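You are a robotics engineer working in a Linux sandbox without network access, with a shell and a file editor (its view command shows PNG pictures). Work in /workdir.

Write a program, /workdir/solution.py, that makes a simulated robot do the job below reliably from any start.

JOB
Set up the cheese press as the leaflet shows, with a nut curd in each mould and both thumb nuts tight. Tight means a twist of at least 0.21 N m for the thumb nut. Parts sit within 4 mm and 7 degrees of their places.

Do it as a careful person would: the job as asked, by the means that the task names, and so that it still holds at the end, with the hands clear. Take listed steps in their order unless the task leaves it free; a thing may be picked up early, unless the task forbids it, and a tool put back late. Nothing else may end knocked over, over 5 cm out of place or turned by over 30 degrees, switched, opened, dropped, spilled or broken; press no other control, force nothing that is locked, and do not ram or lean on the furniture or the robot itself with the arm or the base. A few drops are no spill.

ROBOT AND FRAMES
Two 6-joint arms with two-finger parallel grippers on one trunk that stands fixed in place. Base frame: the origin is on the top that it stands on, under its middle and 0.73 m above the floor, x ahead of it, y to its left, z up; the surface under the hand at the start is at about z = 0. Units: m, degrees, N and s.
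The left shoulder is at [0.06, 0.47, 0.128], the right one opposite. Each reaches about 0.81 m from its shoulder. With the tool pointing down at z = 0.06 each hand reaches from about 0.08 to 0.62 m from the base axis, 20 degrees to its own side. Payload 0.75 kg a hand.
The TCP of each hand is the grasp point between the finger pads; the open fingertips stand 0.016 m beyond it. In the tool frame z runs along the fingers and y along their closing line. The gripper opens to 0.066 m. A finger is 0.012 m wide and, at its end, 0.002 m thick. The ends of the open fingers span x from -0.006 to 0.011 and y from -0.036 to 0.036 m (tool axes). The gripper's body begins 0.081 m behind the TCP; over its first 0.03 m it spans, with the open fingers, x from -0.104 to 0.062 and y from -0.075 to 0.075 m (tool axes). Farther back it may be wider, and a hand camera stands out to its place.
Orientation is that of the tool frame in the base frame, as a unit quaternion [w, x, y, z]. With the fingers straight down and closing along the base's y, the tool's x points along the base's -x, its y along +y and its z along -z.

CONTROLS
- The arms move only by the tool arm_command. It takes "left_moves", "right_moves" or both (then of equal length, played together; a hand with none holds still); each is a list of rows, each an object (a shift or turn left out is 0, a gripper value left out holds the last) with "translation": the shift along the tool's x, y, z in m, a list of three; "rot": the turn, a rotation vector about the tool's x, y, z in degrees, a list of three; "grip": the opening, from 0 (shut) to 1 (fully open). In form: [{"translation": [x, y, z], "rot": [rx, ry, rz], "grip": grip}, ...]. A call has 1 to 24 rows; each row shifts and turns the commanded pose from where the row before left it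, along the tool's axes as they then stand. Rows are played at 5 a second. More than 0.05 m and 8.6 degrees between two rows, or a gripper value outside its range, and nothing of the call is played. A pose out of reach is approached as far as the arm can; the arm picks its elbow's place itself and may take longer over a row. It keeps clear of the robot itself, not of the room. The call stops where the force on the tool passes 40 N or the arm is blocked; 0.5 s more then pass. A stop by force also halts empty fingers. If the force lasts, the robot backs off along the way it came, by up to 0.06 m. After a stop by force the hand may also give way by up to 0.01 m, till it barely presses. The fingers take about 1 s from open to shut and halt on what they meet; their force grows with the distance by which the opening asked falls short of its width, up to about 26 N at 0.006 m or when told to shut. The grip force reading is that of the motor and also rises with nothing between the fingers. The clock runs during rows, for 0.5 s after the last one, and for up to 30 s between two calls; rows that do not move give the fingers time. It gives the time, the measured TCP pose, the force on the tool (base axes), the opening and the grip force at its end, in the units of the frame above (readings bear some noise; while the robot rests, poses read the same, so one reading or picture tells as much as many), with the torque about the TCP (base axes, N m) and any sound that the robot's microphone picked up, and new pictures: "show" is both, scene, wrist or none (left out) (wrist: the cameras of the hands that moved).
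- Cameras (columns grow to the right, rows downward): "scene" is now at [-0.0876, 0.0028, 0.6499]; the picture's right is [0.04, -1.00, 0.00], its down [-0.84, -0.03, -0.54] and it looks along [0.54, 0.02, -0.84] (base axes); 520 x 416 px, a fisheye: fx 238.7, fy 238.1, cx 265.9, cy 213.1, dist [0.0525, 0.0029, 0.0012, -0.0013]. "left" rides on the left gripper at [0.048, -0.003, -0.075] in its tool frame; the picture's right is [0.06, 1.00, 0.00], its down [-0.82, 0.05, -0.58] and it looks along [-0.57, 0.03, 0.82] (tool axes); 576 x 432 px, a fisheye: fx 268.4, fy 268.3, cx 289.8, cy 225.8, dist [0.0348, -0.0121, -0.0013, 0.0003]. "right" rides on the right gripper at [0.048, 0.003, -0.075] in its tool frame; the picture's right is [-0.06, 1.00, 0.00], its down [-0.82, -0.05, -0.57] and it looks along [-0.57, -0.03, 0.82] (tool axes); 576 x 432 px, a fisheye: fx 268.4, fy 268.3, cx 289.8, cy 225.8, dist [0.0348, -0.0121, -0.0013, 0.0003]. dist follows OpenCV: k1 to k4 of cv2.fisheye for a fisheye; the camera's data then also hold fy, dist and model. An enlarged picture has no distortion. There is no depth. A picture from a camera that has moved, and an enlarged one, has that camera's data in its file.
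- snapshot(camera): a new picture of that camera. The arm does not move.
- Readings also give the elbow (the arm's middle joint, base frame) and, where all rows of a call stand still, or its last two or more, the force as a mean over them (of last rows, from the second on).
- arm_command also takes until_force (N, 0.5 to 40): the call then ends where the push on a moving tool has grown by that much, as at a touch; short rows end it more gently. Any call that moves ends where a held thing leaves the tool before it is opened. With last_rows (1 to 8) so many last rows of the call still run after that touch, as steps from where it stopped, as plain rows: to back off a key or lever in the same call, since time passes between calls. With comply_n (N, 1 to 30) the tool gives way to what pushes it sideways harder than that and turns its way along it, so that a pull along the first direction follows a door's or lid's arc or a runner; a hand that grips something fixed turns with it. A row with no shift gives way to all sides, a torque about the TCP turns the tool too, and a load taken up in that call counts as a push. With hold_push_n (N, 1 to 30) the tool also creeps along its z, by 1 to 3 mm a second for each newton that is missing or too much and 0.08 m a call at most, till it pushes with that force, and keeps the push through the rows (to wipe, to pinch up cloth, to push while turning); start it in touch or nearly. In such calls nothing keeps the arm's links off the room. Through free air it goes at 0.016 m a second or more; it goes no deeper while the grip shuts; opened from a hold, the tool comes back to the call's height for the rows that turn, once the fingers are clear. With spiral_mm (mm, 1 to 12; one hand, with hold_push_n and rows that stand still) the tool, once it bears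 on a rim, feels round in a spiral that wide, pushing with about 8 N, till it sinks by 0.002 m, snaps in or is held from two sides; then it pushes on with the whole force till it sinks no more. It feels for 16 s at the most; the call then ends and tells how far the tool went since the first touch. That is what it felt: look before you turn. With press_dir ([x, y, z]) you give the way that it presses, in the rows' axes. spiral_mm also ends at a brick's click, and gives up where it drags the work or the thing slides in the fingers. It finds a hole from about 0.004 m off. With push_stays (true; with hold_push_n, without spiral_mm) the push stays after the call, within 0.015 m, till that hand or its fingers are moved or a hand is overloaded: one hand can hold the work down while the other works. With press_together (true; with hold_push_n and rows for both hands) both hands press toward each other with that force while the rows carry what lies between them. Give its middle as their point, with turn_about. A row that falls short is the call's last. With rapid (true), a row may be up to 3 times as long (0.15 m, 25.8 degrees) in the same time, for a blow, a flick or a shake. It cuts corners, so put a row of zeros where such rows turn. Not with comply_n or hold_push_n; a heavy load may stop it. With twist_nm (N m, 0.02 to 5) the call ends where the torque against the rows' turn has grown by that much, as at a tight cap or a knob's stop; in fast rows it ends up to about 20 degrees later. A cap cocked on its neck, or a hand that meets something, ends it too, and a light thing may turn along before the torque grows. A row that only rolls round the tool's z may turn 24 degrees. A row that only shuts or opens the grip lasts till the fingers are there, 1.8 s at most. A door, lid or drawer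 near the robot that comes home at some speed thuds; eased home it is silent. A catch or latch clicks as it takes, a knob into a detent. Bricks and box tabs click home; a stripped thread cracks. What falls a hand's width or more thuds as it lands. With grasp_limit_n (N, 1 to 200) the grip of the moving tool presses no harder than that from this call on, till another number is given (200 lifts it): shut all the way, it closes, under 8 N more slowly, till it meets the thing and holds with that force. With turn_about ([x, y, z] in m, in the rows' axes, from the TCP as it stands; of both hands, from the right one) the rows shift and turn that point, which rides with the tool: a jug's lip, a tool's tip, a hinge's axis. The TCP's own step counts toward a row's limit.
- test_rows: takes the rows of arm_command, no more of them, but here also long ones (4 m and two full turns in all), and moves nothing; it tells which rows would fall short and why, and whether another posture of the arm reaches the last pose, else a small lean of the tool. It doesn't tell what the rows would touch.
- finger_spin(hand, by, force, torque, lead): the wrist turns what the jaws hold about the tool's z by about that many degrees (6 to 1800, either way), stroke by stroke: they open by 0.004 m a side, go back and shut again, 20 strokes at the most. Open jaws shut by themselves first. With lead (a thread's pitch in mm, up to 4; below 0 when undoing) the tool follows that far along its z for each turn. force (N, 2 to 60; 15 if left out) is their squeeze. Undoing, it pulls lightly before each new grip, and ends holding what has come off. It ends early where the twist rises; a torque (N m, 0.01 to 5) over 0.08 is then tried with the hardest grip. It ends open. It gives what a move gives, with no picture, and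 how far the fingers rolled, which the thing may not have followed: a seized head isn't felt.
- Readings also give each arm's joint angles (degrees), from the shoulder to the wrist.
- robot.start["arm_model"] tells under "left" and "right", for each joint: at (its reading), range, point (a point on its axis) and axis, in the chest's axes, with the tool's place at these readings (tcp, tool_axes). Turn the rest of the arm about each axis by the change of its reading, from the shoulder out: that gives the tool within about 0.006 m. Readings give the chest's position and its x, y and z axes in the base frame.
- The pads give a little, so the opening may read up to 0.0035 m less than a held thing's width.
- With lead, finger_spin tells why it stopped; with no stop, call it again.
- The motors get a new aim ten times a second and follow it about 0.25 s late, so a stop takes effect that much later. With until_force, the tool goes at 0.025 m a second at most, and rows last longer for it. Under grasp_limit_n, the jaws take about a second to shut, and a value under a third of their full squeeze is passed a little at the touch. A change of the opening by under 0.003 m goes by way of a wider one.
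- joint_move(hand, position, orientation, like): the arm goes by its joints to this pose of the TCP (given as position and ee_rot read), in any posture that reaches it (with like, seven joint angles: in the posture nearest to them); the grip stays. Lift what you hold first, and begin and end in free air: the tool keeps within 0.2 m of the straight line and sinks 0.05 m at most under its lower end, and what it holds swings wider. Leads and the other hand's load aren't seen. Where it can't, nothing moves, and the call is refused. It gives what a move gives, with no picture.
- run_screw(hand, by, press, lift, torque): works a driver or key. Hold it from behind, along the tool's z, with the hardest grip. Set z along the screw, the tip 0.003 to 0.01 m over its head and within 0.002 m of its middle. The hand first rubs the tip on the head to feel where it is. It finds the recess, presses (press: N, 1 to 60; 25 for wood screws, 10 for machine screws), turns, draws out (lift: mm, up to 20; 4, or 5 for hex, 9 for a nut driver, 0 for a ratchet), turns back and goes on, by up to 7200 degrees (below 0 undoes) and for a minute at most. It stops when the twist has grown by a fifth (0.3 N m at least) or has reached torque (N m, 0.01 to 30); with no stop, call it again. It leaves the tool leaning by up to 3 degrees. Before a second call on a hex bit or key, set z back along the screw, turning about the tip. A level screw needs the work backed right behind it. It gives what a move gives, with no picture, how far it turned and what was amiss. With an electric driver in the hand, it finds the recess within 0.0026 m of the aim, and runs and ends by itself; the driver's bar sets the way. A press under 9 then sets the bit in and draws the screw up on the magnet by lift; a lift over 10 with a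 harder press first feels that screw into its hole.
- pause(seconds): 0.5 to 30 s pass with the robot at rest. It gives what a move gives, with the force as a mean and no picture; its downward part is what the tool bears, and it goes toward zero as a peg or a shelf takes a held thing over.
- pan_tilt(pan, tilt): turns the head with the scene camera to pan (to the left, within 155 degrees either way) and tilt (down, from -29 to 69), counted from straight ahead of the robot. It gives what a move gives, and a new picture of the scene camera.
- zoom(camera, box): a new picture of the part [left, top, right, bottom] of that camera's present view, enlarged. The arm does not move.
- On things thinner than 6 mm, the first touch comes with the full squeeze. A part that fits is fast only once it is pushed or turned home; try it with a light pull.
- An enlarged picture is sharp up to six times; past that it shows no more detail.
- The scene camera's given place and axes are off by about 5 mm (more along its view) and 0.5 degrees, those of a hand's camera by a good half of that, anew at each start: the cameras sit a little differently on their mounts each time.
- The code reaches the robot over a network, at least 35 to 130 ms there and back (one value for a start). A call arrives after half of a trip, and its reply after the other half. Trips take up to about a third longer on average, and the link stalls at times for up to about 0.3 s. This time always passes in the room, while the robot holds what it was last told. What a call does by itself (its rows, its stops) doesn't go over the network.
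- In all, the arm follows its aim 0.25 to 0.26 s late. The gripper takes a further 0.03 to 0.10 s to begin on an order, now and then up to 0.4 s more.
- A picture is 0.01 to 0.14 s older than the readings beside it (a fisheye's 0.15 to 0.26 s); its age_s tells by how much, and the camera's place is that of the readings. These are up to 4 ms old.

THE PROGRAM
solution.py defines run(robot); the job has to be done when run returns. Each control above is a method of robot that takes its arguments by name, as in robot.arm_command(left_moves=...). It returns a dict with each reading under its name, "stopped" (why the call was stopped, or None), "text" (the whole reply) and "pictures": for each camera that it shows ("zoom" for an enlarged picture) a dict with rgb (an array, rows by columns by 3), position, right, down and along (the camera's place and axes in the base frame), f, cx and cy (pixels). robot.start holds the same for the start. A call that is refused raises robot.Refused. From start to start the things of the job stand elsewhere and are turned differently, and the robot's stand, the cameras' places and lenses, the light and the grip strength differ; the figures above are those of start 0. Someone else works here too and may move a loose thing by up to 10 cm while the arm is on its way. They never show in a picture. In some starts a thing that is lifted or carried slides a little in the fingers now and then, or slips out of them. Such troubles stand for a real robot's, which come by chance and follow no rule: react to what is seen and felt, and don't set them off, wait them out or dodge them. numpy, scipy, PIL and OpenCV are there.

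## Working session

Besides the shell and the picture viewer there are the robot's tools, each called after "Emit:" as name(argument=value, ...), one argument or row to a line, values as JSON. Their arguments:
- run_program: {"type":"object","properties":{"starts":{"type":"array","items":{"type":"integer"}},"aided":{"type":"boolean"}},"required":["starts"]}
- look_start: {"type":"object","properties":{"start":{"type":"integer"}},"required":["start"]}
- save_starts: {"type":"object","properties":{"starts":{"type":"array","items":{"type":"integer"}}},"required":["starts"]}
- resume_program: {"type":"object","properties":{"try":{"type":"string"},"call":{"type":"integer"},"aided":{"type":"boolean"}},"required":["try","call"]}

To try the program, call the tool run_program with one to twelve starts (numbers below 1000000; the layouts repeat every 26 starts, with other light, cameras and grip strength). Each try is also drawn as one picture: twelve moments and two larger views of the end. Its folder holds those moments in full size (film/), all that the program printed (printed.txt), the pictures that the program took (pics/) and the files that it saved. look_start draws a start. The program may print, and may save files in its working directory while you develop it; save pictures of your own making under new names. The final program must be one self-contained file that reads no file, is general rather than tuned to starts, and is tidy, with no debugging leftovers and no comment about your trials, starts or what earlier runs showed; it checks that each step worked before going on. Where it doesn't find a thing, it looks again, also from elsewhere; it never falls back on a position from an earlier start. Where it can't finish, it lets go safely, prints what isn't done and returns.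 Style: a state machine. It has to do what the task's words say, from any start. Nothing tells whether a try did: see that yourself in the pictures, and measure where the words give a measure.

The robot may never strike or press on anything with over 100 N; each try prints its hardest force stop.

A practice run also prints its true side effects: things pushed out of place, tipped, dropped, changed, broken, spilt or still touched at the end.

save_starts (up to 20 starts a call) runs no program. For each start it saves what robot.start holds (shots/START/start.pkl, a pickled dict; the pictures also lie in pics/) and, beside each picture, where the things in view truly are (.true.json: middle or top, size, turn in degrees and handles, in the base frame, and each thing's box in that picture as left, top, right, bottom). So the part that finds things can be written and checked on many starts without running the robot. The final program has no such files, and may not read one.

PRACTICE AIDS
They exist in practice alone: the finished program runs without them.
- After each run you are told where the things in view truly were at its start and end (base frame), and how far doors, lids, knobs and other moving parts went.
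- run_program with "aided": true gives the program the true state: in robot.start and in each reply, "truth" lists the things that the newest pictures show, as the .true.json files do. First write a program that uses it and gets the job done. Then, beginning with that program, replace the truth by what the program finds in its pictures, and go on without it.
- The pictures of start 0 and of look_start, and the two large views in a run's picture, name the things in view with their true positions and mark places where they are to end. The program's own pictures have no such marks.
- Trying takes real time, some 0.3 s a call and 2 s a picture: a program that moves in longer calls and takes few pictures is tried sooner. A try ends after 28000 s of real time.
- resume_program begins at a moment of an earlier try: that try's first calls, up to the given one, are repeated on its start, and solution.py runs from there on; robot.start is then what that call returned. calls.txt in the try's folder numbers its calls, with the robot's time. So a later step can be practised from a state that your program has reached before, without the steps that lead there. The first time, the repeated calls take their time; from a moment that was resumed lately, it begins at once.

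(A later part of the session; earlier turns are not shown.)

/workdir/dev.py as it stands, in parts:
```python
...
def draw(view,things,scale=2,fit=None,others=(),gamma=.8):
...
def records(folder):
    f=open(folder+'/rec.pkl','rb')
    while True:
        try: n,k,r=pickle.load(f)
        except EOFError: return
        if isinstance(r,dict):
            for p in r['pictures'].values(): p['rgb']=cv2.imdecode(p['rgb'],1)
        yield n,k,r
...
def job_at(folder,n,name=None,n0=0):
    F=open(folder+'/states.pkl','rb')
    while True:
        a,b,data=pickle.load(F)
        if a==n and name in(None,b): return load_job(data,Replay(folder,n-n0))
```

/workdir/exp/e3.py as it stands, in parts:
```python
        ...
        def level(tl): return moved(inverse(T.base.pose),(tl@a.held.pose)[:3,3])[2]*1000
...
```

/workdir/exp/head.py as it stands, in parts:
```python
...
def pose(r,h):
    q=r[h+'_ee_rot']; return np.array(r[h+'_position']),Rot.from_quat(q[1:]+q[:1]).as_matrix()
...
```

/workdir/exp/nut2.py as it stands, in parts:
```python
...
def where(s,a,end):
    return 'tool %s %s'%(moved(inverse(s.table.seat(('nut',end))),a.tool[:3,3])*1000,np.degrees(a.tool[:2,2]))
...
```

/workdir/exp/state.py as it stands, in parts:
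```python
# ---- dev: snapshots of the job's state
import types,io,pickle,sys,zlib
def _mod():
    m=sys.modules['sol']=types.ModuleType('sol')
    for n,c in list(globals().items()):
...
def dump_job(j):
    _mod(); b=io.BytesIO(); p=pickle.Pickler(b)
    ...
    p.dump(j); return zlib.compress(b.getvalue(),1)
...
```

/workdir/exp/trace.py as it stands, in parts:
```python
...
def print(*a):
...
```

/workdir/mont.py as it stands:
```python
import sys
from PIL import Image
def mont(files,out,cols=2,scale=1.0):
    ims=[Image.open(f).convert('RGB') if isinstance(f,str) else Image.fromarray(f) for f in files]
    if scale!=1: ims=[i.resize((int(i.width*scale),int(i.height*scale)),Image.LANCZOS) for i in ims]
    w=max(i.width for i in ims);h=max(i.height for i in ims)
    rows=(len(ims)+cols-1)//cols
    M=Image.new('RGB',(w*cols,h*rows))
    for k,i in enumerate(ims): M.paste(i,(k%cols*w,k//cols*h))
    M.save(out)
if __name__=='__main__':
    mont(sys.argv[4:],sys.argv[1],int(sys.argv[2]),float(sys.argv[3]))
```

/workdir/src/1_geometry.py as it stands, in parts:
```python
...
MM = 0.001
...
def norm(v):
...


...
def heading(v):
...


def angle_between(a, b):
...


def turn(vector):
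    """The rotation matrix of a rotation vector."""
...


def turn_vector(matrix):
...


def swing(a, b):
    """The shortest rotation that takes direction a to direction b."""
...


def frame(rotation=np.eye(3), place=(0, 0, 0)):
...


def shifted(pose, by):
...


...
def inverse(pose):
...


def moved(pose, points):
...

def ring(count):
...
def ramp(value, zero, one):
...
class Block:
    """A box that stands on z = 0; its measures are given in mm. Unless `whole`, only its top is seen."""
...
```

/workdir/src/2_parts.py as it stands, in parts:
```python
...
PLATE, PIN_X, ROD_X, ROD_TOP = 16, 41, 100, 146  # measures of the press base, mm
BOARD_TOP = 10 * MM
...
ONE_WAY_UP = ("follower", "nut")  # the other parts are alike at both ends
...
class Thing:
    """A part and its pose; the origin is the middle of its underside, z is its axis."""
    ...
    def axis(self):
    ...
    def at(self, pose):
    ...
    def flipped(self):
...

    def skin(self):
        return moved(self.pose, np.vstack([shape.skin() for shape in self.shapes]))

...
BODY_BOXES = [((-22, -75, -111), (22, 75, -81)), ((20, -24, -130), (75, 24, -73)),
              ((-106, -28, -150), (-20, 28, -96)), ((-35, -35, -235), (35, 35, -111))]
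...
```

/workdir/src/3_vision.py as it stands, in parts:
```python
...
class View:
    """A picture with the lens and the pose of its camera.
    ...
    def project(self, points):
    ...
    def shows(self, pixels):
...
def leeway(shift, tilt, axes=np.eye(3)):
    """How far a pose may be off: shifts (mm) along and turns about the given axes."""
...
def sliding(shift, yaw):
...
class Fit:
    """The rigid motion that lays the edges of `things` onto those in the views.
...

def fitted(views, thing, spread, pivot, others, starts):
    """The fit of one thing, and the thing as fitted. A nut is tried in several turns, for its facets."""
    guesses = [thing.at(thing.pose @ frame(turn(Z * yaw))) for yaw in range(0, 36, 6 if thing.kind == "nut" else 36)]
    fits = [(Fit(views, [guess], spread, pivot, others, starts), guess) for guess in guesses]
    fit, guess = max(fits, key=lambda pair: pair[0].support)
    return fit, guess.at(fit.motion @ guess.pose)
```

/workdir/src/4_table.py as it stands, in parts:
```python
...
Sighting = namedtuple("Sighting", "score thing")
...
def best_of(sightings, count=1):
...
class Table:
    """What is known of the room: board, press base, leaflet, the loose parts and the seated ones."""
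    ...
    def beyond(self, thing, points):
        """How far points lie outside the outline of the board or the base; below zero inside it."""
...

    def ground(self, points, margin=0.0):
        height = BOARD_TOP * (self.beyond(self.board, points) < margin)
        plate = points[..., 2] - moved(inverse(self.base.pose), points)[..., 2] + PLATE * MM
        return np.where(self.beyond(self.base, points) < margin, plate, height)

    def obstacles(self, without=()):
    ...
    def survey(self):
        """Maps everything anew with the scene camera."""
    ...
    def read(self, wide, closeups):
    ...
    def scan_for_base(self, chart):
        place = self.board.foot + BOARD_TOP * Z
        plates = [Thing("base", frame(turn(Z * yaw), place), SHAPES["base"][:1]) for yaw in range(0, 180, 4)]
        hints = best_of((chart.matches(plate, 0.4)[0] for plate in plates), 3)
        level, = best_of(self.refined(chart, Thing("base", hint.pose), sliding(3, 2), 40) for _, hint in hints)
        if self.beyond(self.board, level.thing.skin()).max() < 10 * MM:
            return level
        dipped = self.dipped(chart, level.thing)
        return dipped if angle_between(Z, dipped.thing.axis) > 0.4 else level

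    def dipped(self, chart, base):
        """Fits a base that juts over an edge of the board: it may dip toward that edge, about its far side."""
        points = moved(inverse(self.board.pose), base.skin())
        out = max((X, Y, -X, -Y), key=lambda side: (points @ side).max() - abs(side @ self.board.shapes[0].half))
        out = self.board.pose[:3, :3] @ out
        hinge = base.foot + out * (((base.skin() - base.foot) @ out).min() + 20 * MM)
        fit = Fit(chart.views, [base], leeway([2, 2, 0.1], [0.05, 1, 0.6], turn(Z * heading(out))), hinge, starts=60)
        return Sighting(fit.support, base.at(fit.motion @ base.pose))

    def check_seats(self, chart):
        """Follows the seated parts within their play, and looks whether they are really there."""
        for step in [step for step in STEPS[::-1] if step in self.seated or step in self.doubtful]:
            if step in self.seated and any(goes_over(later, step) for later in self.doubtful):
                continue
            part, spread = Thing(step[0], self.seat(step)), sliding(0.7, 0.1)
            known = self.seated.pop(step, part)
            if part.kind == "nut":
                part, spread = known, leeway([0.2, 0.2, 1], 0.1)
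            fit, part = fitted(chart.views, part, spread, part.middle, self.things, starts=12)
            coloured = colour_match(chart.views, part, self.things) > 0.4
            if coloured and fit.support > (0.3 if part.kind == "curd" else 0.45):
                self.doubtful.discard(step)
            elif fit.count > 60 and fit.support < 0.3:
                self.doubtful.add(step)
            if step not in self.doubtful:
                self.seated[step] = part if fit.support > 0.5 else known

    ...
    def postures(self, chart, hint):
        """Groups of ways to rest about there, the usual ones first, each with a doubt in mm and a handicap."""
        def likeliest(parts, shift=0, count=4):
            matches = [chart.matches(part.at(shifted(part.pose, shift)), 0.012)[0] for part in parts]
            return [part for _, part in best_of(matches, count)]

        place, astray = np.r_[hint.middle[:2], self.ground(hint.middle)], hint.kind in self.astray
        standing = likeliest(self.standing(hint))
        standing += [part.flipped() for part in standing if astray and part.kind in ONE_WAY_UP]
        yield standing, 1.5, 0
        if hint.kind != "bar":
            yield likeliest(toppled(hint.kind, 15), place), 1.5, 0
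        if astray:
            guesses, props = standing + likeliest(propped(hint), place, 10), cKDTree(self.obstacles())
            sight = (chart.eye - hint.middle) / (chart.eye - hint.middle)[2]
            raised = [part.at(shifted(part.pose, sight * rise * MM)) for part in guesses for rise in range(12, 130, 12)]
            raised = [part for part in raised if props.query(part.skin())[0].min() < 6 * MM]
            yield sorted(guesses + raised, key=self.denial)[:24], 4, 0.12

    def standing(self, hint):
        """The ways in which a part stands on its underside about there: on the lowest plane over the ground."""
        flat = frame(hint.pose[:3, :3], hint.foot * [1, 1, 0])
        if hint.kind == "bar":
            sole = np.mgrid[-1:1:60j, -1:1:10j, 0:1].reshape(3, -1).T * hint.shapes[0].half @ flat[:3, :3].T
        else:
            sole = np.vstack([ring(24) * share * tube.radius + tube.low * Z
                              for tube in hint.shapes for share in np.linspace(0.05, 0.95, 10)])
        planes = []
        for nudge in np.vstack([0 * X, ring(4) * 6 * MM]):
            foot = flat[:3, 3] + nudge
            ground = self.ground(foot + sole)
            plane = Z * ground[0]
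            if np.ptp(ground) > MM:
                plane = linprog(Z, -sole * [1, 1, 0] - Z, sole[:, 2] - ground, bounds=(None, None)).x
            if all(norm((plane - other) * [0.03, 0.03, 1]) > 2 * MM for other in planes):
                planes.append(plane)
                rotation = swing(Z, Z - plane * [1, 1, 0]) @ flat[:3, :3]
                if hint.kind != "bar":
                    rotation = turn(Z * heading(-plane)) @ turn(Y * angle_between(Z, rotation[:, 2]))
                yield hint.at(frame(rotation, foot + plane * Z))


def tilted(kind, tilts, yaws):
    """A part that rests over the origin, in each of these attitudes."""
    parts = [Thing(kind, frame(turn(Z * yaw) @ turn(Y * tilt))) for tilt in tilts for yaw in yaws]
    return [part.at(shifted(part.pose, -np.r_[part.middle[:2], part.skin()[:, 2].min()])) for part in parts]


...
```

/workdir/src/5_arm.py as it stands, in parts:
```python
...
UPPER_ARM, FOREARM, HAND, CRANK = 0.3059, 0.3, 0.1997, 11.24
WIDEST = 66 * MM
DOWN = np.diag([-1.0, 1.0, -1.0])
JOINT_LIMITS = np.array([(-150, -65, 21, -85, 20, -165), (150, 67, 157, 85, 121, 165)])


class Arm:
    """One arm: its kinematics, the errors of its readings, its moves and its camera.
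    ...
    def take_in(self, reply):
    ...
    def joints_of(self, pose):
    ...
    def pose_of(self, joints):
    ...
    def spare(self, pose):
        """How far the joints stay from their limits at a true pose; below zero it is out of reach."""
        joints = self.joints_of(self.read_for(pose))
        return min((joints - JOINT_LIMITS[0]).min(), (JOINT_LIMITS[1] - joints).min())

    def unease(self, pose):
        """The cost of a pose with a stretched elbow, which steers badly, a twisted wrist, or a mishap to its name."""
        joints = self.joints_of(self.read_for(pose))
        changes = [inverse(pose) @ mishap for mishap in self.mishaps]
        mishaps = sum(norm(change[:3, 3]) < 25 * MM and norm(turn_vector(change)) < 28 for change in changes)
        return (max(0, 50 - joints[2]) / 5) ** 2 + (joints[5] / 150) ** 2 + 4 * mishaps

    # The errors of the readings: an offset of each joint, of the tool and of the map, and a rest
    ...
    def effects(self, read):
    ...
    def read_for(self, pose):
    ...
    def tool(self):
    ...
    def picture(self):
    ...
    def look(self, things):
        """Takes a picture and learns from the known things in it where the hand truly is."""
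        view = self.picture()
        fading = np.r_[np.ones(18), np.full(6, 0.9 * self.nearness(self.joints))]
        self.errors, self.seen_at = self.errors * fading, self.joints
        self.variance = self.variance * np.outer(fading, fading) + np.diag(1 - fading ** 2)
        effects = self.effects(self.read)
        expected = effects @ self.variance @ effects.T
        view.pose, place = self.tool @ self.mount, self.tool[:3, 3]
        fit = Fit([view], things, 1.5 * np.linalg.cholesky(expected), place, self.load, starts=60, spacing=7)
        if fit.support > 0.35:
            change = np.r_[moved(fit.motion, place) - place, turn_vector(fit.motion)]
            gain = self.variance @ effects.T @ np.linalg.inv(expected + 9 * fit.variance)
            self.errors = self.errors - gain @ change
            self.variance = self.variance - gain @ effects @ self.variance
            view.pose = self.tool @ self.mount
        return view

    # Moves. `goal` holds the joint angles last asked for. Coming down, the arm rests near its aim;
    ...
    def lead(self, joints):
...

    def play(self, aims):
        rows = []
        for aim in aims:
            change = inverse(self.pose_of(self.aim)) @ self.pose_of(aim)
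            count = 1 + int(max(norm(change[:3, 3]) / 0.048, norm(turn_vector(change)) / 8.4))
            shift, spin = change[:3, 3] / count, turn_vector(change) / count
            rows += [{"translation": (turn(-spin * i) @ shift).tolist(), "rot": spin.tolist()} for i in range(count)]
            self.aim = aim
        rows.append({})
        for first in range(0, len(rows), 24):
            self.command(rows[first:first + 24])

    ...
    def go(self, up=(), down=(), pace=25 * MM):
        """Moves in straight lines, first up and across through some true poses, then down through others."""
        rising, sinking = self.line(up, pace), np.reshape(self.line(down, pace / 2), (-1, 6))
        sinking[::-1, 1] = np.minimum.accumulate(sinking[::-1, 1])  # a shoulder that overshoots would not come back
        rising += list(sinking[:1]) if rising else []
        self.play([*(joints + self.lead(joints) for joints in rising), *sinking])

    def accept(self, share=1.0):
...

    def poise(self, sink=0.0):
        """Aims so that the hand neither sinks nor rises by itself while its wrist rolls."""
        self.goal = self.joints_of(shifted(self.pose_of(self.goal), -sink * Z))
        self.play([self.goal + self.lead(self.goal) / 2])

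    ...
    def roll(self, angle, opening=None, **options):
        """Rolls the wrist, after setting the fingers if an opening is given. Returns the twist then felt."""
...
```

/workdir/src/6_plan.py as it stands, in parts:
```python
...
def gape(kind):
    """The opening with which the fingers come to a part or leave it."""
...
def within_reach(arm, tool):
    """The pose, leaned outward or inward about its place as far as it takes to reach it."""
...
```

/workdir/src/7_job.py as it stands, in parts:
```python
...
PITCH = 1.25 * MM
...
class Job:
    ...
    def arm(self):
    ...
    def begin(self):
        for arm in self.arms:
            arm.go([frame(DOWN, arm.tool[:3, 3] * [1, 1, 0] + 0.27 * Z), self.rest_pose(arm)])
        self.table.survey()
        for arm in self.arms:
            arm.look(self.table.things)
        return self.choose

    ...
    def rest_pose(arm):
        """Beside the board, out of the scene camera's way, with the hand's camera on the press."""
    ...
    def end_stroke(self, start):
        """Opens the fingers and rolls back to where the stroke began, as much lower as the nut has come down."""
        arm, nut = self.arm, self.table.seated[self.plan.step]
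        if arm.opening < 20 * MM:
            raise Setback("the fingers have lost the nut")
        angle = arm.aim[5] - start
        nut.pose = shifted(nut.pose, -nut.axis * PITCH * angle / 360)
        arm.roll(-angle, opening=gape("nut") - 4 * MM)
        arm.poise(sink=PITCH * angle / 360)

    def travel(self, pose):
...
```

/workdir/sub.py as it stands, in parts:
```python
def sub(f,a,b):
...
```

```bash
cd /workdir && python3 - <<'E'
exec(open('/workdir/dev.py').read())
R=list(records('/workdir/runs/038_start20'))
class Rb: start=R[0][2]
A={s:Arm(Rb,s) for s in('left','right')}; M={}
for i,(n,k,r) in enumerate(R):
    if n=='arm_command':
        for s in A:
            if s+'_moves' in k: A[s].take_in(r)
        if 657<=i<=663 or 563<=i<=566: print(i,r['clock'],A['left'].read[:3,3]*1000,A['left'].joints,r['left_wrist_force'],[np.round(np.array(x.get('translation',[0]))*1000).tolist() for x in k['left_moves'][-9:]])
    if n=='snapshot':
        s=k['camera']; v=View(r['pictures'][s]); m=inverse(A[s].read)@v.pose; M.setdefault(s,m)
        d=norm((m-M[s])[:3,3])*1000
        if d>.6 or i==660: print('snap',i,s,'%.1f'%d,r['pictures'][s].get('age_s'),r.get('clock'))
E
```

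```text
snap 16 right 2.3 0.201 None
snap 18 right 2.4 0.183 None
snap 20 right 2.3 0.194 None
snap 22 right 2.6 0.184 None
snap 25 right 2.4 0.178 None
snap 27 right 2.3 0.186 None
snap 34 right 2.0 0.206 None
snap 40 right 2.4 0.201 None
snap 56 left 2.8 0.181 None
snap 58 left 2.2 0.184 None
snap 60 left 2.1 0.175 None
snap 62 left 2.3 0.173 None
snap 65 left 2.0 0.198 None
snap 67 left 2.6 0.182 None
snap 71 left 2.5 0.168 None
snap 73 left 2.6 0.17 None
snap 79 left 2.7 0.188 None
snap 85 left 2.5 0.183 None
snap 101 right 2.3 0.181 None
snap 103 right 2.2 0.199 None
snap 105 right 2.4 0.191 None
snap 107 right 2.1 0.187 None
snap 110 right 2.6 0.201 None
snap 113 right 2.3 0.192 None
snap 122 right 2.2 0.178 None
snap 129 right 2.4 0.204 None
snap 145 left 2.4 0.198 None
snap 147 left 2.3 0.2 None
snap 149 left 2.0 0.179 None
snap 151 left 2.2 0.168 None
snap 154 left 2.1 0.179 None
snap 157 left 1.7 0.187 None
snap 164 left 1.7 0.182 None
snap 171 left 1.7 0.182 None
snap 187 right 2.4 0.174 None
snap 189 right 2.5 0.181 None
snap 191 right 2.4 0.202 None
snap 193 right 2.4 0.184 None
snap 196 right 2.3 0.181 None
snap 198 right 2.4 0.196 None
snap 205 right 2.1 0.186 None
snap 212 right 2.2 0.179 None
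snap 228 left 2.4 0.194 None
snap 230 left 2.6 0.187 None
snap 232 left 2.6 0.195 None
snap 234 left 2.0 0.19 None
snap 237 left 2.4 0.173 None
snap 240 left 2.0 0.181 None
snap 244 left 2.3 0.174 None
snap 250 left 2.1 0.176 None
snap 267 right 2.2 0.205 None
snap 269 right 2.2 0.181 None
snap 271 right 2.2 0.189 None
snap 273 right 2.3 0.179 None
snap 276 right 2.3 0.188 None
snap 278 right 2.1 0.194 None
snap 286 right 2.0 0.206 None
snap 294 right 2.5 0.193 None
snap 310 left 1.8 0.173 None
snap 312 left 1.8 0.188 None
snap 314 left 2.0 0.177 None
snap 316 left 1.8 0.169 None
snap 319 left 1.9 0.175 None
snap 322 left 2.4 0.175 None
snap 328 left 2.5 0.169 None
snap 337 left 2.5 0.2 None
snap 355 left 2.6 0.198 None
snap 357 left 2.2 0.171 None
snap 359 left 2.5 0.195 None
snap 361 left 3.2 0.181 None
snap 364 left 2.1 0.193 None
snap 368 left 2.0 0.174 None
snap 376 left 1.9 0.187 None
snap 378 left 1.9 0.179 None
snap 396 right 2.4 0.19 None
snap 398 right 2.4 0.173 None
snap 400 right 2.6 0.187 None
snap 402 right 2.5 0.189 None
snap 405 right 2.7 0.175 None
snap 407 right 2.0 0.178 None
snap 408 left 3.1 0.175 None
snap 416 right 1.9 0.179 None
snap 417 left 3.1 0.17 None
snap 437 right 1.7 0.203 None
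snap 439 right 2.0 0.187 None
snap 440 left 3.5 0.177 None
snap 453 right 1.9 0.176 None
snap 454 left 3.6 0.19 None
snap 460 right 1.9 0.184 None
snap 461 left 3.6 0.188 None
snap 469 right 1.8 0.176 None
snap 470 left 3.6 0.199 None
snap 489 right 1.9 0.205 None
snap 505 right 2.1 0.185 None
snap 507 right 2.5 0.205 None
snap 509 right 2.0 0.186 None
snap 511 right 2.0 0.178 None
snap 514 right 2.0 0.197 None
snap 516 right 2.6 0.18 None
snap 523 right 2.1 0.19 None
snap 537 right 2.2 0.175 None
snap 553 left 2.2 0.181 None
snap 555 left 2.1 0.18 None
snap 557 left 2.1 0.174 None
snap 559 left 2.4 0.183 None
snap 562 left 2.1 0.185 None
563 758.6 [415.7  45.7 212.2] [-51.18  30.61  50.1    3.18  83.76   4.52] [-6.8, 8.5, -4.5] [[-11.0, -7.0, -4.0], [-11.0, -7.0, -4.0], [-10.0, -8.0, -4.0], [-10.0, -8.0, -4.0], [-9.0, -9.0, -4.0], [-9.0, -9.0, -4.0], [-8.0, -10.0, -4.0], [-7.0, -10.0, -4.0], [-6.0, -11.0, -5.0]]
564 761.4 [360.6 -23.3 197.7] [-61.49  42.63  31.39   8.25  93.82 -13.39] [-6.1, 12.4, -4.5] [[-5.0, -12.0, -5.0], [-3.0, -12.0, -5.0], [-3.0, -12.0, -5.0], [-1.0, -12.0, -1.0], [-0.0, -12.0, -1.0], [0.0, -0.0, 0.0], [7.0, -2.0, 28.0], [4.0, -1.0, 11.0], [0]]
snap 565 left 2.5 0.186 None
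566 763.0 [360.5 -25.2 194. ] [-61.59  42.9   31.63   8.24  93.31 -13.31] [1.8, -2.0, 4.0] [[-0.0, -1.0, 3.0], [-0.0, -1.0, 3.0], [0]]
snap 570 left 2.2 0.175 None
snap 579 left 2.3 0.173 None
snap 596 right 2.5 0.202 None
snap 598 right 2.1 0.175 None
snap 600 right 2.3 0.18 None
snap 602 right 2.4 0.199 None
snap 605 right 2.7 0.178 None
snap 608 right 2.1 0.205 None
snap 616 right 2.2 0.203 None
snap 618 right 2.3 0.18 None
snap 622 right 2.4 0.178 None
snap 630 right 2.2 0.179 None
snap 646 left 2.1 0.168 None
snap 648 left 2.1 0.175 None
snap 650 left 2.3 0.2 None
snap 652 left 1.9 0.184 None
snap 654 left 2.2 0.19 None
snap 657 left 2.4 0.192 None
658 878.8 [378.5  -6.9 231.9] [-57.9   42.19  25.42   4.71  97.76   1.64] [-1.7, 0.6, 0.3] [[-20.0, -9.0, -4.0], [-19.0, -11.0, -3.0], [-18.0, -13.0, -3.0], [-17.0, -14.0, -3.0], [-15.0, -16.0, -3.0], [-13.0, -17.0, -3.0], [-11.0, -19.0, -3.0], [-9.0, -20.0, -3.0], [-7.0, -21.0, -3.0]]
659 880.5 [363.5 -22.8 185.9] [-60.44  43.96  30.9    5.97  94.2   -2.59] [-4.3, 11.4, -4.5] [[-4.0, -21.0, -1.0], [-2.0, 3.0, -30.0], [4.0, -2.0, 28.0], [6.0, -4.0, 42.0], [0]]
snap 660 left 2.2 0.192 None
661 882.4 [363.4 -23.4 187.6] [-60.46  44.17  30.19   5.94  94.54  -2.57] [-5.0, 10.0, -3.6] [[0], [0], [0], [0]]
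662 884.9 [362.  -24.6 260.4] [-60.65  39.79  25.33   5.96  94.47  -2.65] [-0.1, -1.2, -3.1] [[-5.0, 3.0, -36.0], [-2.0, 1.0, -8.0], [-2.0, 1.0, -8.0], [-2.0, 1.0, -8.0], [-2.0, 1.0, -8.0], [-3.0, 1.0, -8.0], [-3.0, 1.0, -8.0], [-3.0, 1.0, -8.0], [0]]
663 886.0 [361.9 -25.  254. ] [-60.65  39.05  27.94   5.88  92.97  -2.9 ] [2.2, -2.6, 2.5] [[7.0, -3.0, 31.0], [0]]
snap 677 left 2.3 0.175 None
snap 685 left 2.1 0.196 None
snap 688 left 2.6 0.176 None
snap 705 right 2.0 0.197 None
snap 707 right 1.7 0.194 None
snap 709 right 1.8 0.195 None
snap 711 right 1.8 0.185 None
snap 714 right 2.2 0.191 None
snap 716 right 2.2 0.196 None
snap 724 right 2.3 0.178 None
snap 731 right 2.1 0.201 None
snap 749 right 1.7 0.201 None
snap 751 right 2.1 0.186 None
snap 753 right 2.0 0.173 None
snap 755 right 2.2 0.18 None
snap 792 right 2.5 0.178 None
snap 794 right 2.2 0.183 None
snap 796 right 2.1 0.19 None
snap 861 right 2.1 0.2 None
snap 863 right 2.0 0.184 None
snap 865 right 1.9 0.186 None
snap 867 right 2.2 0.193 None
snap 869 right 1.9 0.183 None
```

```bash
cd /workdir && cp -r src /tmp/src_036 && cat sub.py && cat exp/det2.py && PYTHONPATH=. python3 - <<'E'
from sub import sub
# --- arm
sub(5,'''JOINT_LIMITS = np.array([(-150, -65, 21, -85, 20, -165), (150, 67, 157, 85, 121, 165)])
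''','''JOINT_LIMITS = np.array([(-150, -65, 21, -85, 20, -165), (150, 67, 157, 85, 121, 165)])
SIDE_LEAN = 7.5  # how far the upper arm may lean out sideways, as the robot may stand beside a wall
''')
sub(5,'''        return min((joints - JOINT_LIMITS[0]).min(), (JOINT_LIMITS[1] - joints).min())
''','''        lean = (joints[1] + CRANK) * np.sin(np.radians(joints[0])) * np.sign(self.shoulder[1])
        return min(*(joints - JOINT_LIMITS[0]), *(JOINT_LIMITS[1] - joints), SIDE_LEAN - lean)
''')
sub(5,'''        """The cost of a pose with a stretched elbow, which steers badly, a twisted wrist, or a mishap to its name."""
        joints = self.joints_of(self.read_for(pose))
''','''        """The cost of a stretched elbow, a twisted wrist, a hand close to its shoulder, and mishaps at that pose."""
        read = self.read_for(pose)
        joints = self.joints_of(read)
        room = norm((moved(read, list(itertools.product(*np.transpose(BODY_BOXES[0]) * MM))) - self.shoulder)[:, :2])
''')
sub(5,'''        return (max(0, 50 - joints[2]) / 5) ** 2 + (joints[5] / 150) ** 2 + 4 * mishaps
''','''        return ((max(0, 50 - joints[2]) / 5) ** 2 + (joints[5] / 150) ** 2 + 30 * ramp(room.min(), 0.13, 0.1) ** 2
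                + 4 * mishaps)
''')
sub(5,'''        """Takes a picture and learns from the known things in it where the hand truly is."""
        view = self.picture()
        fading''','''        """Learns from the known things in a picture where the hand truly is; if they don't fit, it looks again."""
        fading''')
sub(5,'''        expected = effects @ self.variance @ effects.T
        view.pose, place = self.tool @ self.mount, self.tool[:3, 3]
        fit = Fit([view], things, 1.5 * np.linalg.cholesky(expected), place, self.load, starts=60, spacing=7)
        if fit.support > 0.35:
            change = np.r_[moved(fit.motion, place) - place, turn_vector(fit.motion)]
            gain = self.variance @ effects.T @ np.linalg.inv(expected + 9 * fit.variance)
            self.errors = self.errors - gain @ change
            self.variance = self.variance - gain @ effects @ self.variance
            view.pose = self.tool @ self.mount
        return view
''','''        expected, place = effects @ self.variance @ effects.T, self.tool[:3, 3]
        for doubt, starts, enough in ((1.5, 60, 0.35), (4, 500, 0.55)):
            view = self.picture()
            fit = Fit([view], things, doubt * np.linalg.cholesky(expected), place, self.load, starts, spacing=7)
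            if fit.support > enough:
                change = np.r_[moved(fit.motion, place) - place, turn_vector(fit.motion)]
                gain = self.variance @ effects.T @ np.linalg.inv(expected + 9 * fit.variance)
                self.errors = self.errors - gain @ change
                self.variance = self.variance - gain @ effects @ self.variance
                view.pose = self.tool @ self.mount
                break
        return view
''')
sub(5,'''    def play(self, aims):
        rows = []
        for aim in aims:
            change = inverse(self.pose_of(self.aim)) @ self.pose_of(aim)
            count = 1 + int(max(norm(change[:3, 3]) / 0.048, norm(turn_vector(change)) / 8.4))
''','''    def play(self, aims, paces=LONGEST_ROW):
        rows = []
        for aim, pace in zip(aims, np.broadcast_to(paces, len(aims))):
            change = inverse(self.pose_of(self.aim)) @ self.pose_of(aim)
            count = 1 + int(max(norm(change[:3, 3]) / pace, norm(turn_vector(change)) / 8.4))
''')
sub(5,'''WIDEST = 66 * MM
''','''WIDEST, LONGEST_ROW = 66 * MM, 48 * MM
''')
sub(5,'''        self.play([*(joints + self.lead(joints) for joints in rising), *sinking])
''','''        self.play([*(joints + self.lead(joints) for joints in rising), *sinking],
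                  [LONGEST_ROW] * len(rising) + [max(0.6 * pace, 10 * MM)] * len(sinking))
''')
sub(5,'''        self.goal = self.joints_of(shifted(self.pose_of(self.goal), -sink * Z))
''','''        self.goal = self.joints_of(shifted(self.pose_of(self.goal), shift))
''')
sub(5,"def poise(self, sink=0.0):","def poise(self, shift=0.0):")
sub(7,'''        nut.pose = shifted(nut.pose, -nut.axis * PITCH * angle / 360)
        arm.roll(-angle, opening=gape("nut") - 4 * MM)
        arm.poise(sink=PITCH * angle / 360)
''','''        travel = -nut.axis * PITCH * angle / 360
        nut.pose = shifted(nut.pose, travel)
        arm.roll(-angle, opening=gape("nut") - 4 * MM)
        arm.poise(travel)
''')
sub(7,'''            arm.go([frame(DOWN, arm.tool[:3, 3] * [1, 1, 0] + 0.27 * Z), self.rest_pose(arm)])
''','''            arm.go([within_reach(arm, frame(DOWN, arm.tool[:3, 3] * [1, 1, 0] + 0.27 * Z)), self.rest_pose(arm)])
''')
# --- table
sub(4,'''    def ground(self, points, margin=0.0):
        height = BOARD_TOP * (self.beyond(self.board, points) < margin)
        plate = points[..., 2] - moved(inverse(self.base.pose), points)[..., 2] + PLATE * MM
        return np.where(self.beyond(self.base, points) < margin, plate, height)
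''','''    def bare_ground(self, points, margin=0.0):
        return BOARD_TOP * (self.beyond(self.board, points) < margin)

    def ground(self, points, margin=0.0):
        plate = points[..., 2] - moved(inverse(self.base.pose), points)[..., 2] + PLATE * MM
        return np.where(self.beyond(self.base, points) < margin, plate, self.bare_ground(points, margin))
''')
sub(4,'''        dipped = self.dipped(chart, level.thing)
        return dipped if angle_between(Z, dipped.thing.axis) > 0.4 else level
''','''        dipped = self.dipped(chart, level.thing)
        fallen = [self.fallen(chart, base) for _, hint in hints for base in standing(hint, self.bare_ground)
                  if base.foot[2] < BOARD_TOP - 0.2 * MM]
        return best_of([dipped if angle_between(Z, dipped.thing.axis) > 0.4 else level, *fallen])[0]
''')
sub(4,'''    def check_seats(self, chart):''','''    def fallen(self, chart, plate):
        """Fits a base that has come down on the table, with one side or wholly."""
        _, base = self.refined(chart, Thing("base", plate.pose), leeway([3, 3, 0.1], [1, 1, 2]), 60)
        return self.refined(chart, next(standing(base, self.bare_ground)), leeway([1, 1, 0.1], 0.4), 30)

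    def check_seats(self, chart):''')
sub(4,"leeway([0.2, 0.2, 1], 0.1)","leeway([0.2, 0.2, 1], 0.1, self.base.pose)")
s=open('src/4_table.py').read()
a=s.index("\n    def standing(self, hint):"); b=s.index("\n\ndef tilted(")
s=s[:a]+'''

def standing(hint, ground):
    """The ways in which a thing stands on its underside about there: on the lowest plane over the ground."""
    flat, boxy = frame(turn(Z * heading(hint.pose[:3, 0])), hint.foot * [1, 1, 0]), isinstance(hint.shapes[0], Block)
    if boxy:
        sole = np.mgrid[-1:1:60j, -1:1:40j, 0:1].reshape(3, -1).T * hint.shapes[0].half @ flat[:3, :3].T
    else:
        sole = np.vstack([ring(24) * share * tube.radius + tube.low * Z
                          for tube in hint.shapes for share in np.linspace(0.05, 0.95, 10)])
    planes = []
    for nudge in np.vstack([0 * X, ring(4) * 6 * MM]):
        foot = flat[:3, 3] + nudge
        heights = ground(foot + sole)
        plane = Z * heights[0]
        if np.ptp(heights) > MM:
            plane = linprog(Z, -sole * [1, 1, 0] - Z, sole[:, 2] - heights, bounds=(None, None)).x
        if all(norm((plane - other) * [0.03, 0.03, 1]) > 2 * MM for other in planes):
            planes.append(plane)
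            rotation = swing(Z, Z - plane * [1, 1, 0]) @ flat[:3, :3]
            if not boxy:
                rotation = turn(Z * heading(-plane)) @ turn(Y * angle_between(Z, rotation[:, 2]))
            yield hint.at(frame(rotation, foot + plane * Z))
'''+s[b:]
s=s.replace('''        standing = likeliest(self.standing(hint))
        standing += [part.flipped() for part in standing if astray and part.kind in ONE_WAY_UP]
        yield standing, 1.5, 0
''','''        usual = likeliest(standing(hint, self.ground))
        usual += [part.flipped() for part in usual if astray and part.kind in ONE_WAY_UP]
        yield usual, 1.5, 0
''').replace("guesses, props = standing + likeliest(","guesses, props = usual + likeliest(")
open('src/4_table.py','w').write(s)
E
cat > exp/bs.py <<'E'
exec(open('dev.py').read())
d=sys.argv[1]; j=job_at(d,0,'begin')
_r=Table.refined
def refined(s,chart,thing,*a):
    r=_r(s,chart,thing,*a); global C; C=chart
    if thing.kind=='base': print('%.2f'%r.score,thing.foot*1000,np.degrees(thing.axis[:2]),'->',r.thing.foot*1000,np.degrees(r.thing.axis[:2]),'%.1f'%heading(r.thing.pose[:3,0]))
    return r
Table.refined=refined
R=j.robot
while True:
    n,k,r=next(R.it)
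    if n=='pan_tilt': R.it=itertools.chain([(n,k,r)],R.it); break
t=time.time(); j.table.survey(); print(time.time()-t,j.table.base.middle*1000,j.table.board.foot*1000,np.degrees(j.table.base.axis[:2]))
V=sorted(C.views,key=lambda v:-v.shows(v.project(j.table.base.skin())).sum())[:2]
mont([draw(v,[j.table.base,j.table.board],1) for v in V],'v/a.png',2,1)
E
python3 exp/bs.py runs/038_start14
```

```text
def sub(f,a,b):
    f=__import__('glob').glob('/workdir/src/%d_*.py'%f)[0] if isinstance(f,int) else f
    s=open(f).read(); assert s.count(a)==1,(f,a,s.count(a)); open(f,'w').write(s.replace(a,b))
# first surveys of recorded runs: lowest true scores and highest false ones
exec(open('dev.py').read())
D=pickle.load(open('exp/sur.pkl','rb'))
_id=Table.identify; L=[]
def ident(s,c,h):
    r=_id(s,c,h); L.append(r); return r
Table.identify=ident
for d in sorted(sum((glob.glob('runs/%s*'%a) for a in sys.argv[1:]),[])):
    R=records(d); start=next(R)[2]
    for n,k,r in R:
        if n=='pan_tilt': break
    wide=View(r['pictures']['scene']); V=[View(next(R)[2]['pictures']['zoom']) for _ in range(8)]
    rb=type('R',(),{'start':start}); T=Table(None,[Arm(rb,s) for s in('left','right')]); L.clear()
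    if 'ASTRAY' in os.environ: T.astray=set(PARTS)
    t=time.time(); T.read(wide,V); s=26+int(d.split('start')[1])%26; o=[]
    if s in D:
        W=D[s][0]; b=[w for w in W if w.kind=='board'][0]; M=b.pose@inverse(T.board.pose)
        if M[0,0]<0: M=b.pose@frame(turn(Z*180))@inverse(T.board.pose)
        for p in T.loose:
            q=p.at(M@p.pose); w=min((w for w in W if w.kind==p.kind),key=lambda w:norm(w.middle-q.middle)); e=norm(w.middle-q.middle)*1000; a=angle_between(Z,p.axis)-w.t['tilt']
            if e>4 or abs(a)>4: o.append('%s %.1fmm %.0f/%d'%(p.kind,e,a,w.t['tilt']))
    tr=sorted((round(s,2),p.kind) for s,p in L if p in T.loose)[:3]
    fa=sorted((round(s,2),p.kind) for s,p in L if all(norm(p.middle-q.middle)>.02 for q in T.loose if q.kind==p.kind))[-2:]
    print(d[5:],'%.0fs'%(time.time()-t),len(T.loose),' '.join('%s %.2f'%x[::-1] for x in tr),'|',' '.join('%s %.2f'%x[::-1] for x in fa),o,flush=True)
0.38 [175.49 155.24  10.  ] [0. 0.] -> [176.43 152.85  10.  ] [0. 0.] 91.3
0.38 [175.49 153.74  10.  ] [0. 0.] -> [176.43 152.83  10.  ] [0. 0.] 91.3
0.38 [175.49 155.24  10.  ] [0. 0.] -> [173.73 152.61  10.  ] [-0.  0.] 91.3
0.65 [175.49 155.24   7.43] [-8.54 -0.  ] -> [177.93 152.42   7.36] [-7.27  1.23] 90.9
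0.63 [177.93 152.42   7.63] [-9.17  0.  ] -> [177.34 151.31   7.61] [-8.37  0.16] 91.0
0.65 [175.49 153.74   7.43] [-8.54  0.  ] -> [177.99 152.38   7.34] [-7.43  1.13] 91.0
0.62 [177.99 152.38   7.64] [-9.18 -0.  ] -> [178.06 152.25   7.48] [-7.74  0.61] 91.2
0.64 [175.49 155.24   7.72] [-7.58  0.  ] -> [177.89 152.32   7.65] [-7.37  1.38] 90.9
0.61 [177.89 152.32   7.62] [-9.18 -0.  ] -> [178.03 152.3    7.46] [-7.7   0.33] 91.3
16.576904296875 [171.01 152.82  80.46] [352.49  -9.76  -0.  ] [-4.74  0.05]
```

View /workdir/v/a.png

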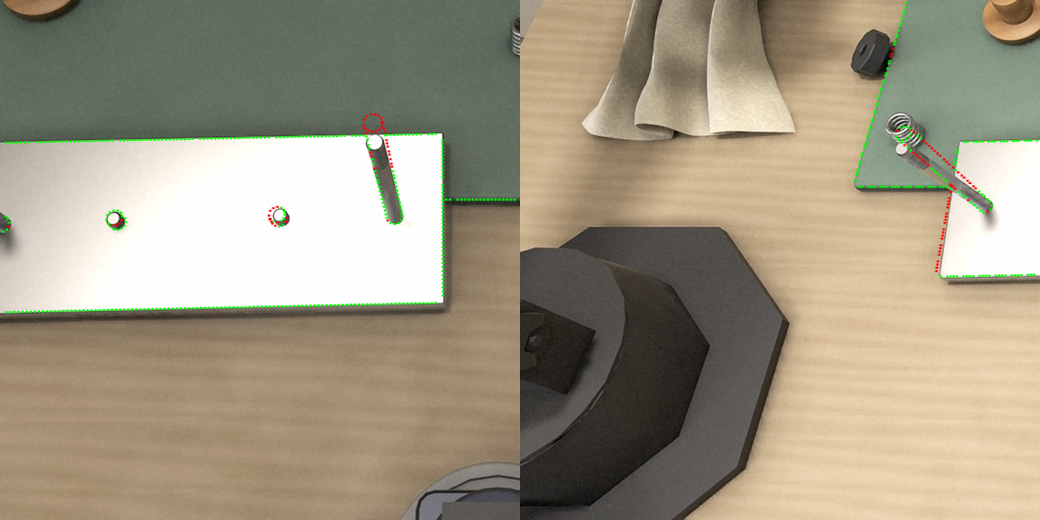

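```bash
cd /workdir && grep -h -A22 'press base' shots/14/pics/000_scene.true.json | tr -d ' \n' | cut -c1-400; echo; cat >> exp/bs.py <<'E'
if len(sys.argv)>2:
    T=j.table; b=Thing('base',frame(turn(Y*-9)@turn(Z*91),(.178,.152,.007)))
    for sp in (leeway([2,2,5],1),leeway([2,2,2],1),leeway([2,2,.5],.5)):
        s,r=T.refined(C,b,sp,400)
    print(T.overview.eye,T.overview.given[:3,3],T.refined(C,T.board,leeway(.1,.01)).score)
    f=Fit(C.views,[T.board],leeway([3,3,5],.5),T.board.foot,starts=200); print(f.support,(moved(f.motion,T.board.foot)-T.board.foot)*1000,turn_vector(f.motion))
    s,r=T.refined(C,b,leeway([2,2,5],1),400)
    mont([draw(v,[r,j.table.board],1) for v in C.views],'v/a.png',4,.7)
E
python3 exp/bs.py runs/038_start14 1 | tail -7
```

```text
{"time_s":0.0,"things":[{"name":"pressbase","centre":[0.164,0.152,0.079],"size":[0.25,0.09,0.146],"yaw":-89.0,"tilt":9,"foot_top_z":[-0.001,0.158],"box":[144,318,246,368]},{"name":"draindisc","centre":[0.206,-0.116,0.015],"size":[0.048,0.048,0.01],"yaw":-17.0,"tilt":0,"foot_top_z":[0.01,0.02],"box":[286,319,303,335]},{"name":"draindisc","centre":[0.301,-0.317,0.015],"size":[0.048,0.048,0.01],"yaw"

14.884146451950073 [171.01 152.82  80.46] [352.49  -9.76  -0.  ] [-4.74  0.05]
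0.78 [178. 152.   7.] [-8.96  0.  ] -> [180.62 153.5    1.31] [-8.85 -0.61] 91.5
0.78 [178. 152.   7.] [-8.96  0.  ] -> [180.51 153.46   1.56] [-8.81 -0.58] 91.5
0.73 [178. 152.   7.] [-8.96  0.  ] -> [179.36 152.91   4.21] [-8.38 -0.18] 91.4
[-0.08  0.    0.65] [-0.09  0.    0.65] 0.9400032023888757
0.7224443370214054 [ 0.01 -0.01 -0.01] [ 0. -0.  0.]
0.78 [178. 152.   7.] [-8.96  0.  ] -> [180.62 153.5    1.31] [-8.85 -0.61] 91.5
```

View /workdir/v/a.png

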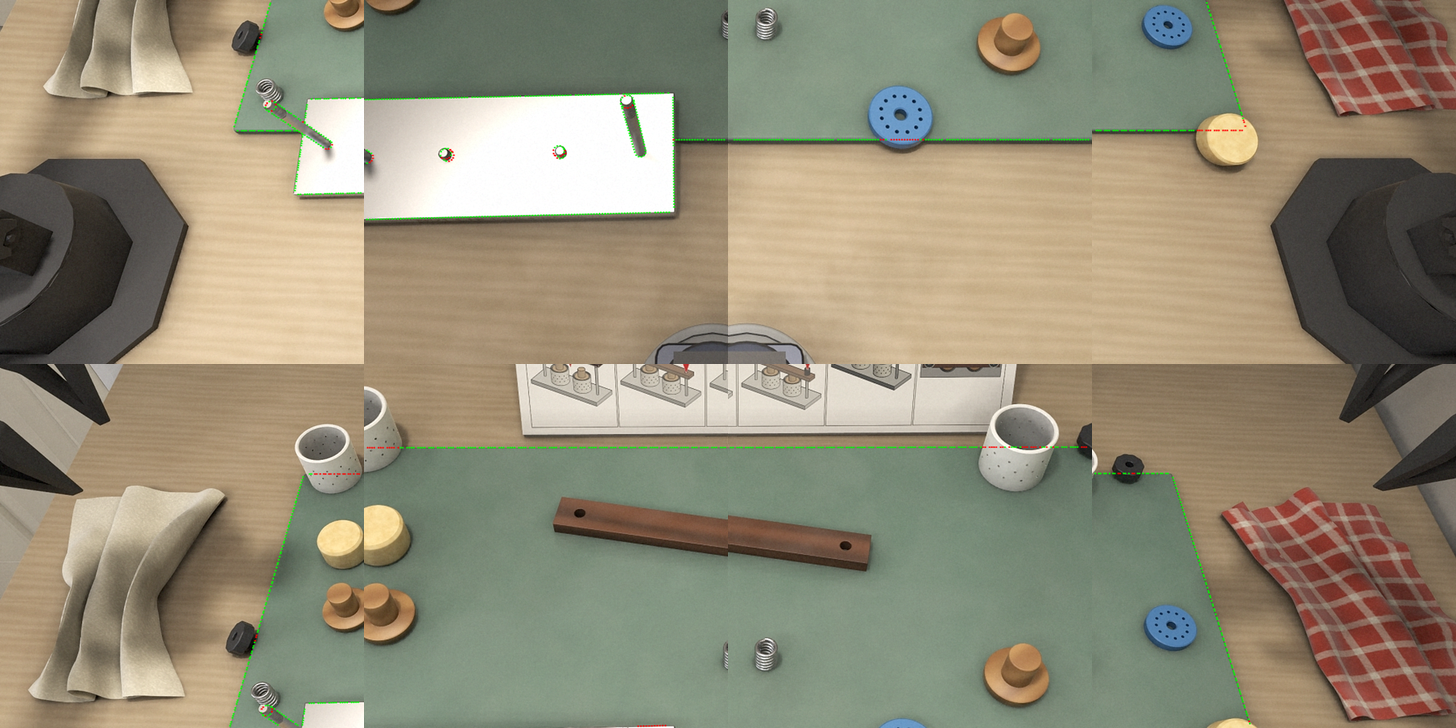

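```bash
cd /workdir && PYTHONPATH=. python3 - <<'E'
s=open('src/4_table.py').read()
a=s.index("        level, = best_of(self.refined(chart, Thing(\"base\""); b=s.index("    def dipped(")
s=s[:a]+'''        found, = best_of(self.refined(chart, Thing("base", plate.pose), sliding(3, 2), 40)
                         for _, hint in hints for plate in standing(hint, self.bare_ground))
        if found.thing.axis[2] < 0.9999:
            return self.leaning(chart, found.thing)
        if found.thing.foot[2] < MM or self.beyond(self.board, found.thing.skin()).max() < 10 * MM:
            return found
        dipped = self.dipped(chart, found.thing)
        return dipped if angle_between(Z, dipped.thing.axis) > 0.4 else found

    def leaning(self, chart, base):
        """Fits a base that rests on the table and on the board's edge, by its rods and pins, which show its tilt."""
        base = min(standing(base, self.bare_ground), key=lambda guess: angle_between(guess.axis, base.axis))
        fit = Fit(chart.views, [Thing("base", base.pose, base.shapes[1:])], leeway([1, 1, 0.1], 0.4), base.foot,
                  self.seated.values())
        return self.refined(chart, base.at(fit.motion @ base.pose), sliding(0.3, 0.1))

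'''+s[b:]
a=s.index("    def fallen("); b=s.index("    def check_seats(")
s=s[:a]+s[b:]
open('src/4_table.py','w').write(s)
E
python3 exp/bs.py runs/038_start14; cp v/a.png v/b.png; for d in 038_start20 032_start107 032_start113 032_start104 032_start111; do python3 exp/bs.py runs/$d | tail -1; sed -n 3p runs/$d/log.txt | cut -c1-50; done
```

```text
0.61 [175.49 155.24   7.43] [-8.54 -0.  ] -> [177.44 151.29   7.43] [-8.54  0.15] 91.0
0.54 [175.49 153.74   7.43] [-8.54  0.  ] -> [178.16 152.81   7.43] [-8.53 -0.49] 91.3
0.61 [175.49 155.24   7.72] [-7.58  0.  ] -> [177.89 152.29   7.72] [-7.55  0.63] 91.2
0.51 [178.15 152.25   7.63] [-8.62 -0.24] -> [177.99 152.26   7.63] [-8.62 -0.24] 91.1
14.565485954284668 [167.01 151.96  79.8 ] [352.49  -9.76  -0.  ] [-8.62 -0.24]
13.156597137451172 [264.95 -76.15  81.4 ] [351.    33.01  -0.  ] [-0.79 -0.18]
   map 13 of 13 [('base', 265, -76, 81, 0), ('bar'
15.01255202293396 [ 239.05 -135.64   81.32] [349.18 -18.39   0.  ] [-0.78 -0.16]
   map 13 of 13 [('base', 239, -136, 81, 0), ('bar
14.196696758270264 [257.11  74.44  81.17] [354.28  -8.03   0.  ] [-0.9  -0.07]
   map 13 of 13 [('base', 257, 74, 81, 0), ('bar',
16.523107528686523 [ 254.42 -191.71   83.  ] [ 351.35 -103.97   -0.  ] [0. 0.]
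   map 13 of 13 [('base', 254, -192, 83, 0), ('bar
16.43632936477661 [ 294.77 -150.61   83.  ] [ 350.88 -114.06   -0.  ] [-0. -0.]
   map 13 of 13 [('base', 295, -151, 83, 0), ('bar
```

View /workdir/v/b.png

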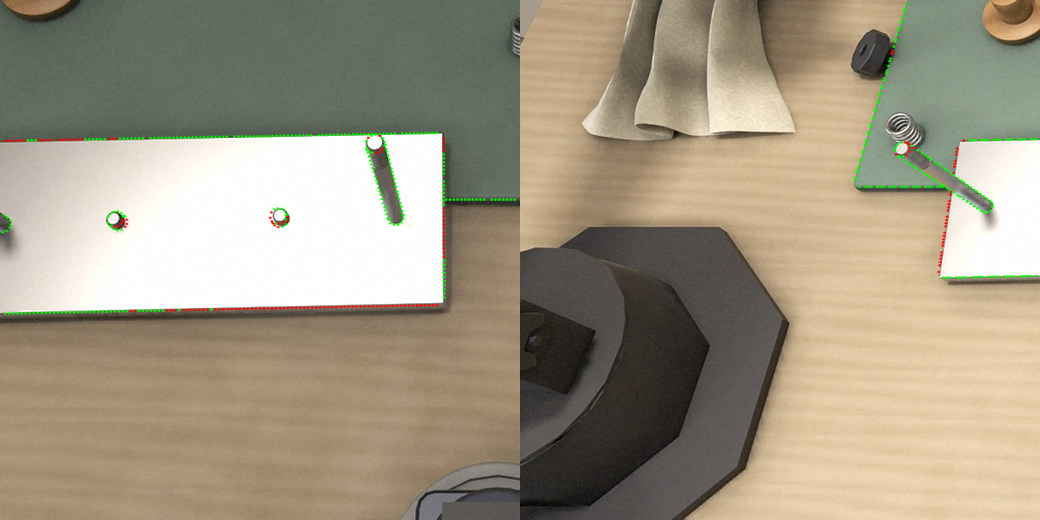

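```bash
cd /workdir && PYTHONPATH=. python3 - <<'E'
from sub import sub
s=open('src/3_vision.py').read()
a=s.index("def fitted(")
s=s[:a]+'''def fitted(views, thing, spread, pivot, others, starts):
    """The fit of one thing in the best of its guises, and the thing as fitted."""
    fits = [(Fit(views, [guise], spread, pivot, others, starts), guise) for guise in thing.guises()]
    fit, guise = max(fits, key=lambda pair: pair[0].support)
    return fit, thing.at(fit.motion @ guise.pose)


'''
open('src/3_vision.py','w').write(s)
sub(2,'''    def skin(self):
        return moved(self.pose, np.vstack''','''    def guises(self):
        """How it may look: a nut has its facets in any turn, and a base in a glare shows just its flat top."""
        if self.kind == "base":
            return [self, Thing("base", self.pose, [Block(247, 87, PLATE), *self.shapes[1:]])]
        return [self.at(self.pose @ frame(turn(Z * yaw))) for yaw in range(0, 36, 6 if self.kind == "nut" else 36)]

    def skin(self):
        return moved(self.pose, np.vstack''')
s=open('src/4_table.py').read()
a=s.index("        if found.thing.axis[2] < 0.9999:"); b=s.index("    def dipped(")
s=s[:a]+'''        base = found.thing
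        if base.axis[2] < 0.9999:  # it rests on the table and on the board's edge
            base = min(standing(base, self.bare_ground), key=lambda guess: angle_between(guess.axis, found.thing.axis))
            return self.refined(chart, base, leeway([1, 1, 0.2], 0.5), 60)
        if base.foot[2] < MM or self.beyond(self.board, base.skin()).max() < 10 * MM:
            return found
        dipped = self.dipped(chart, base)
        return dipped if angle_between(Z, dipped.thing.axis) > 0.4 else found

'''+s[b:]
s=s.replace('''        fit = Fit(chart.views, [base], leeway([2, 2, 0.1], [0.05, 1, 0.6], turn(Z * heading(out))), hinge, starts=60)
        return Sighting(fit.support, base.at(fit.motion @ base.pose))
''','''        fit, base = fitted(chart.views, base, leeway([2, 2, 0.1], [0.05, 1, 0.6], turn(Z * heading(out))), hinge, (), 60)
        return Sighting(fit.support, base)
''')
open('src/4_table.py','w').write(s)
E
python3 exp/bs.py runs/038_start14; for d in 038_start20 032_start107 032_start113 032_start104 032_start111; do python3 exp/bs.py runs/$d | tail -1; done; awk 'length>120' src/*.py; for S in 26 33 37; do python3 -c "S=$S;exec(open('exp/mock.py').read())"; done
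```

```text
0.74 [175.49 155.24   7.43] [-8.54 -0.  ] -> [177.98 151.82   7.43] [-8.54  0.13] 91.1
0.74 [175.49 153.74   7.43] [-8.54  0.  ] -> [177.9  152.12   7.43] [-8.53 -0.49] 91.3
0.61 [175.49 155.24   7.72] [-7.58  0.  ] -> [177.89 152.29   7.72] [-7.55  0.63] 91.2
0.79 [177.9  152.12   7.66] [-9.05 -0.  ] -> [177.81 151.85   7.93] [-8.67 -0.16] 91.2
16.918670654296875 [166.77 151.65  80.08] [352.49  -9.76  -0.  ] [-8.67 -0.16]
13.169811010360718 [264.95 -76.15  81.4 ] [351.    33.01  -0.  ] [-0.79 -0.18]
16.78460121154785 [ 239.04 -135.63   81.34] [349.18 -18.39   0.  ] [-0.77 -0.16]
12.709081172943115 [255.51  74.01  83.  ] [354.28  -8.03   0.  ] [-0. -0.]
15.922093152999878 [ 254.42 -191.71   83.  ] [ 351.35 -103.97   -0.  ] [0. 0.]
19.57542371749878 [ 294.95 -150.91   83.  ] [ 350.88 -114.06   -0.  ] [-0.  0.]
        fit, base = fitted(chart.views, base, leeway([2, 2, 0.1], [0.05, 1, 0.6], turn(Z * heading(out))), hinge, (), 60)
The press is set up and both thumb nuts are tight.
The press is set up and both thumb nuts are tight.
The press is set up and both thumb nuts are tight.
```

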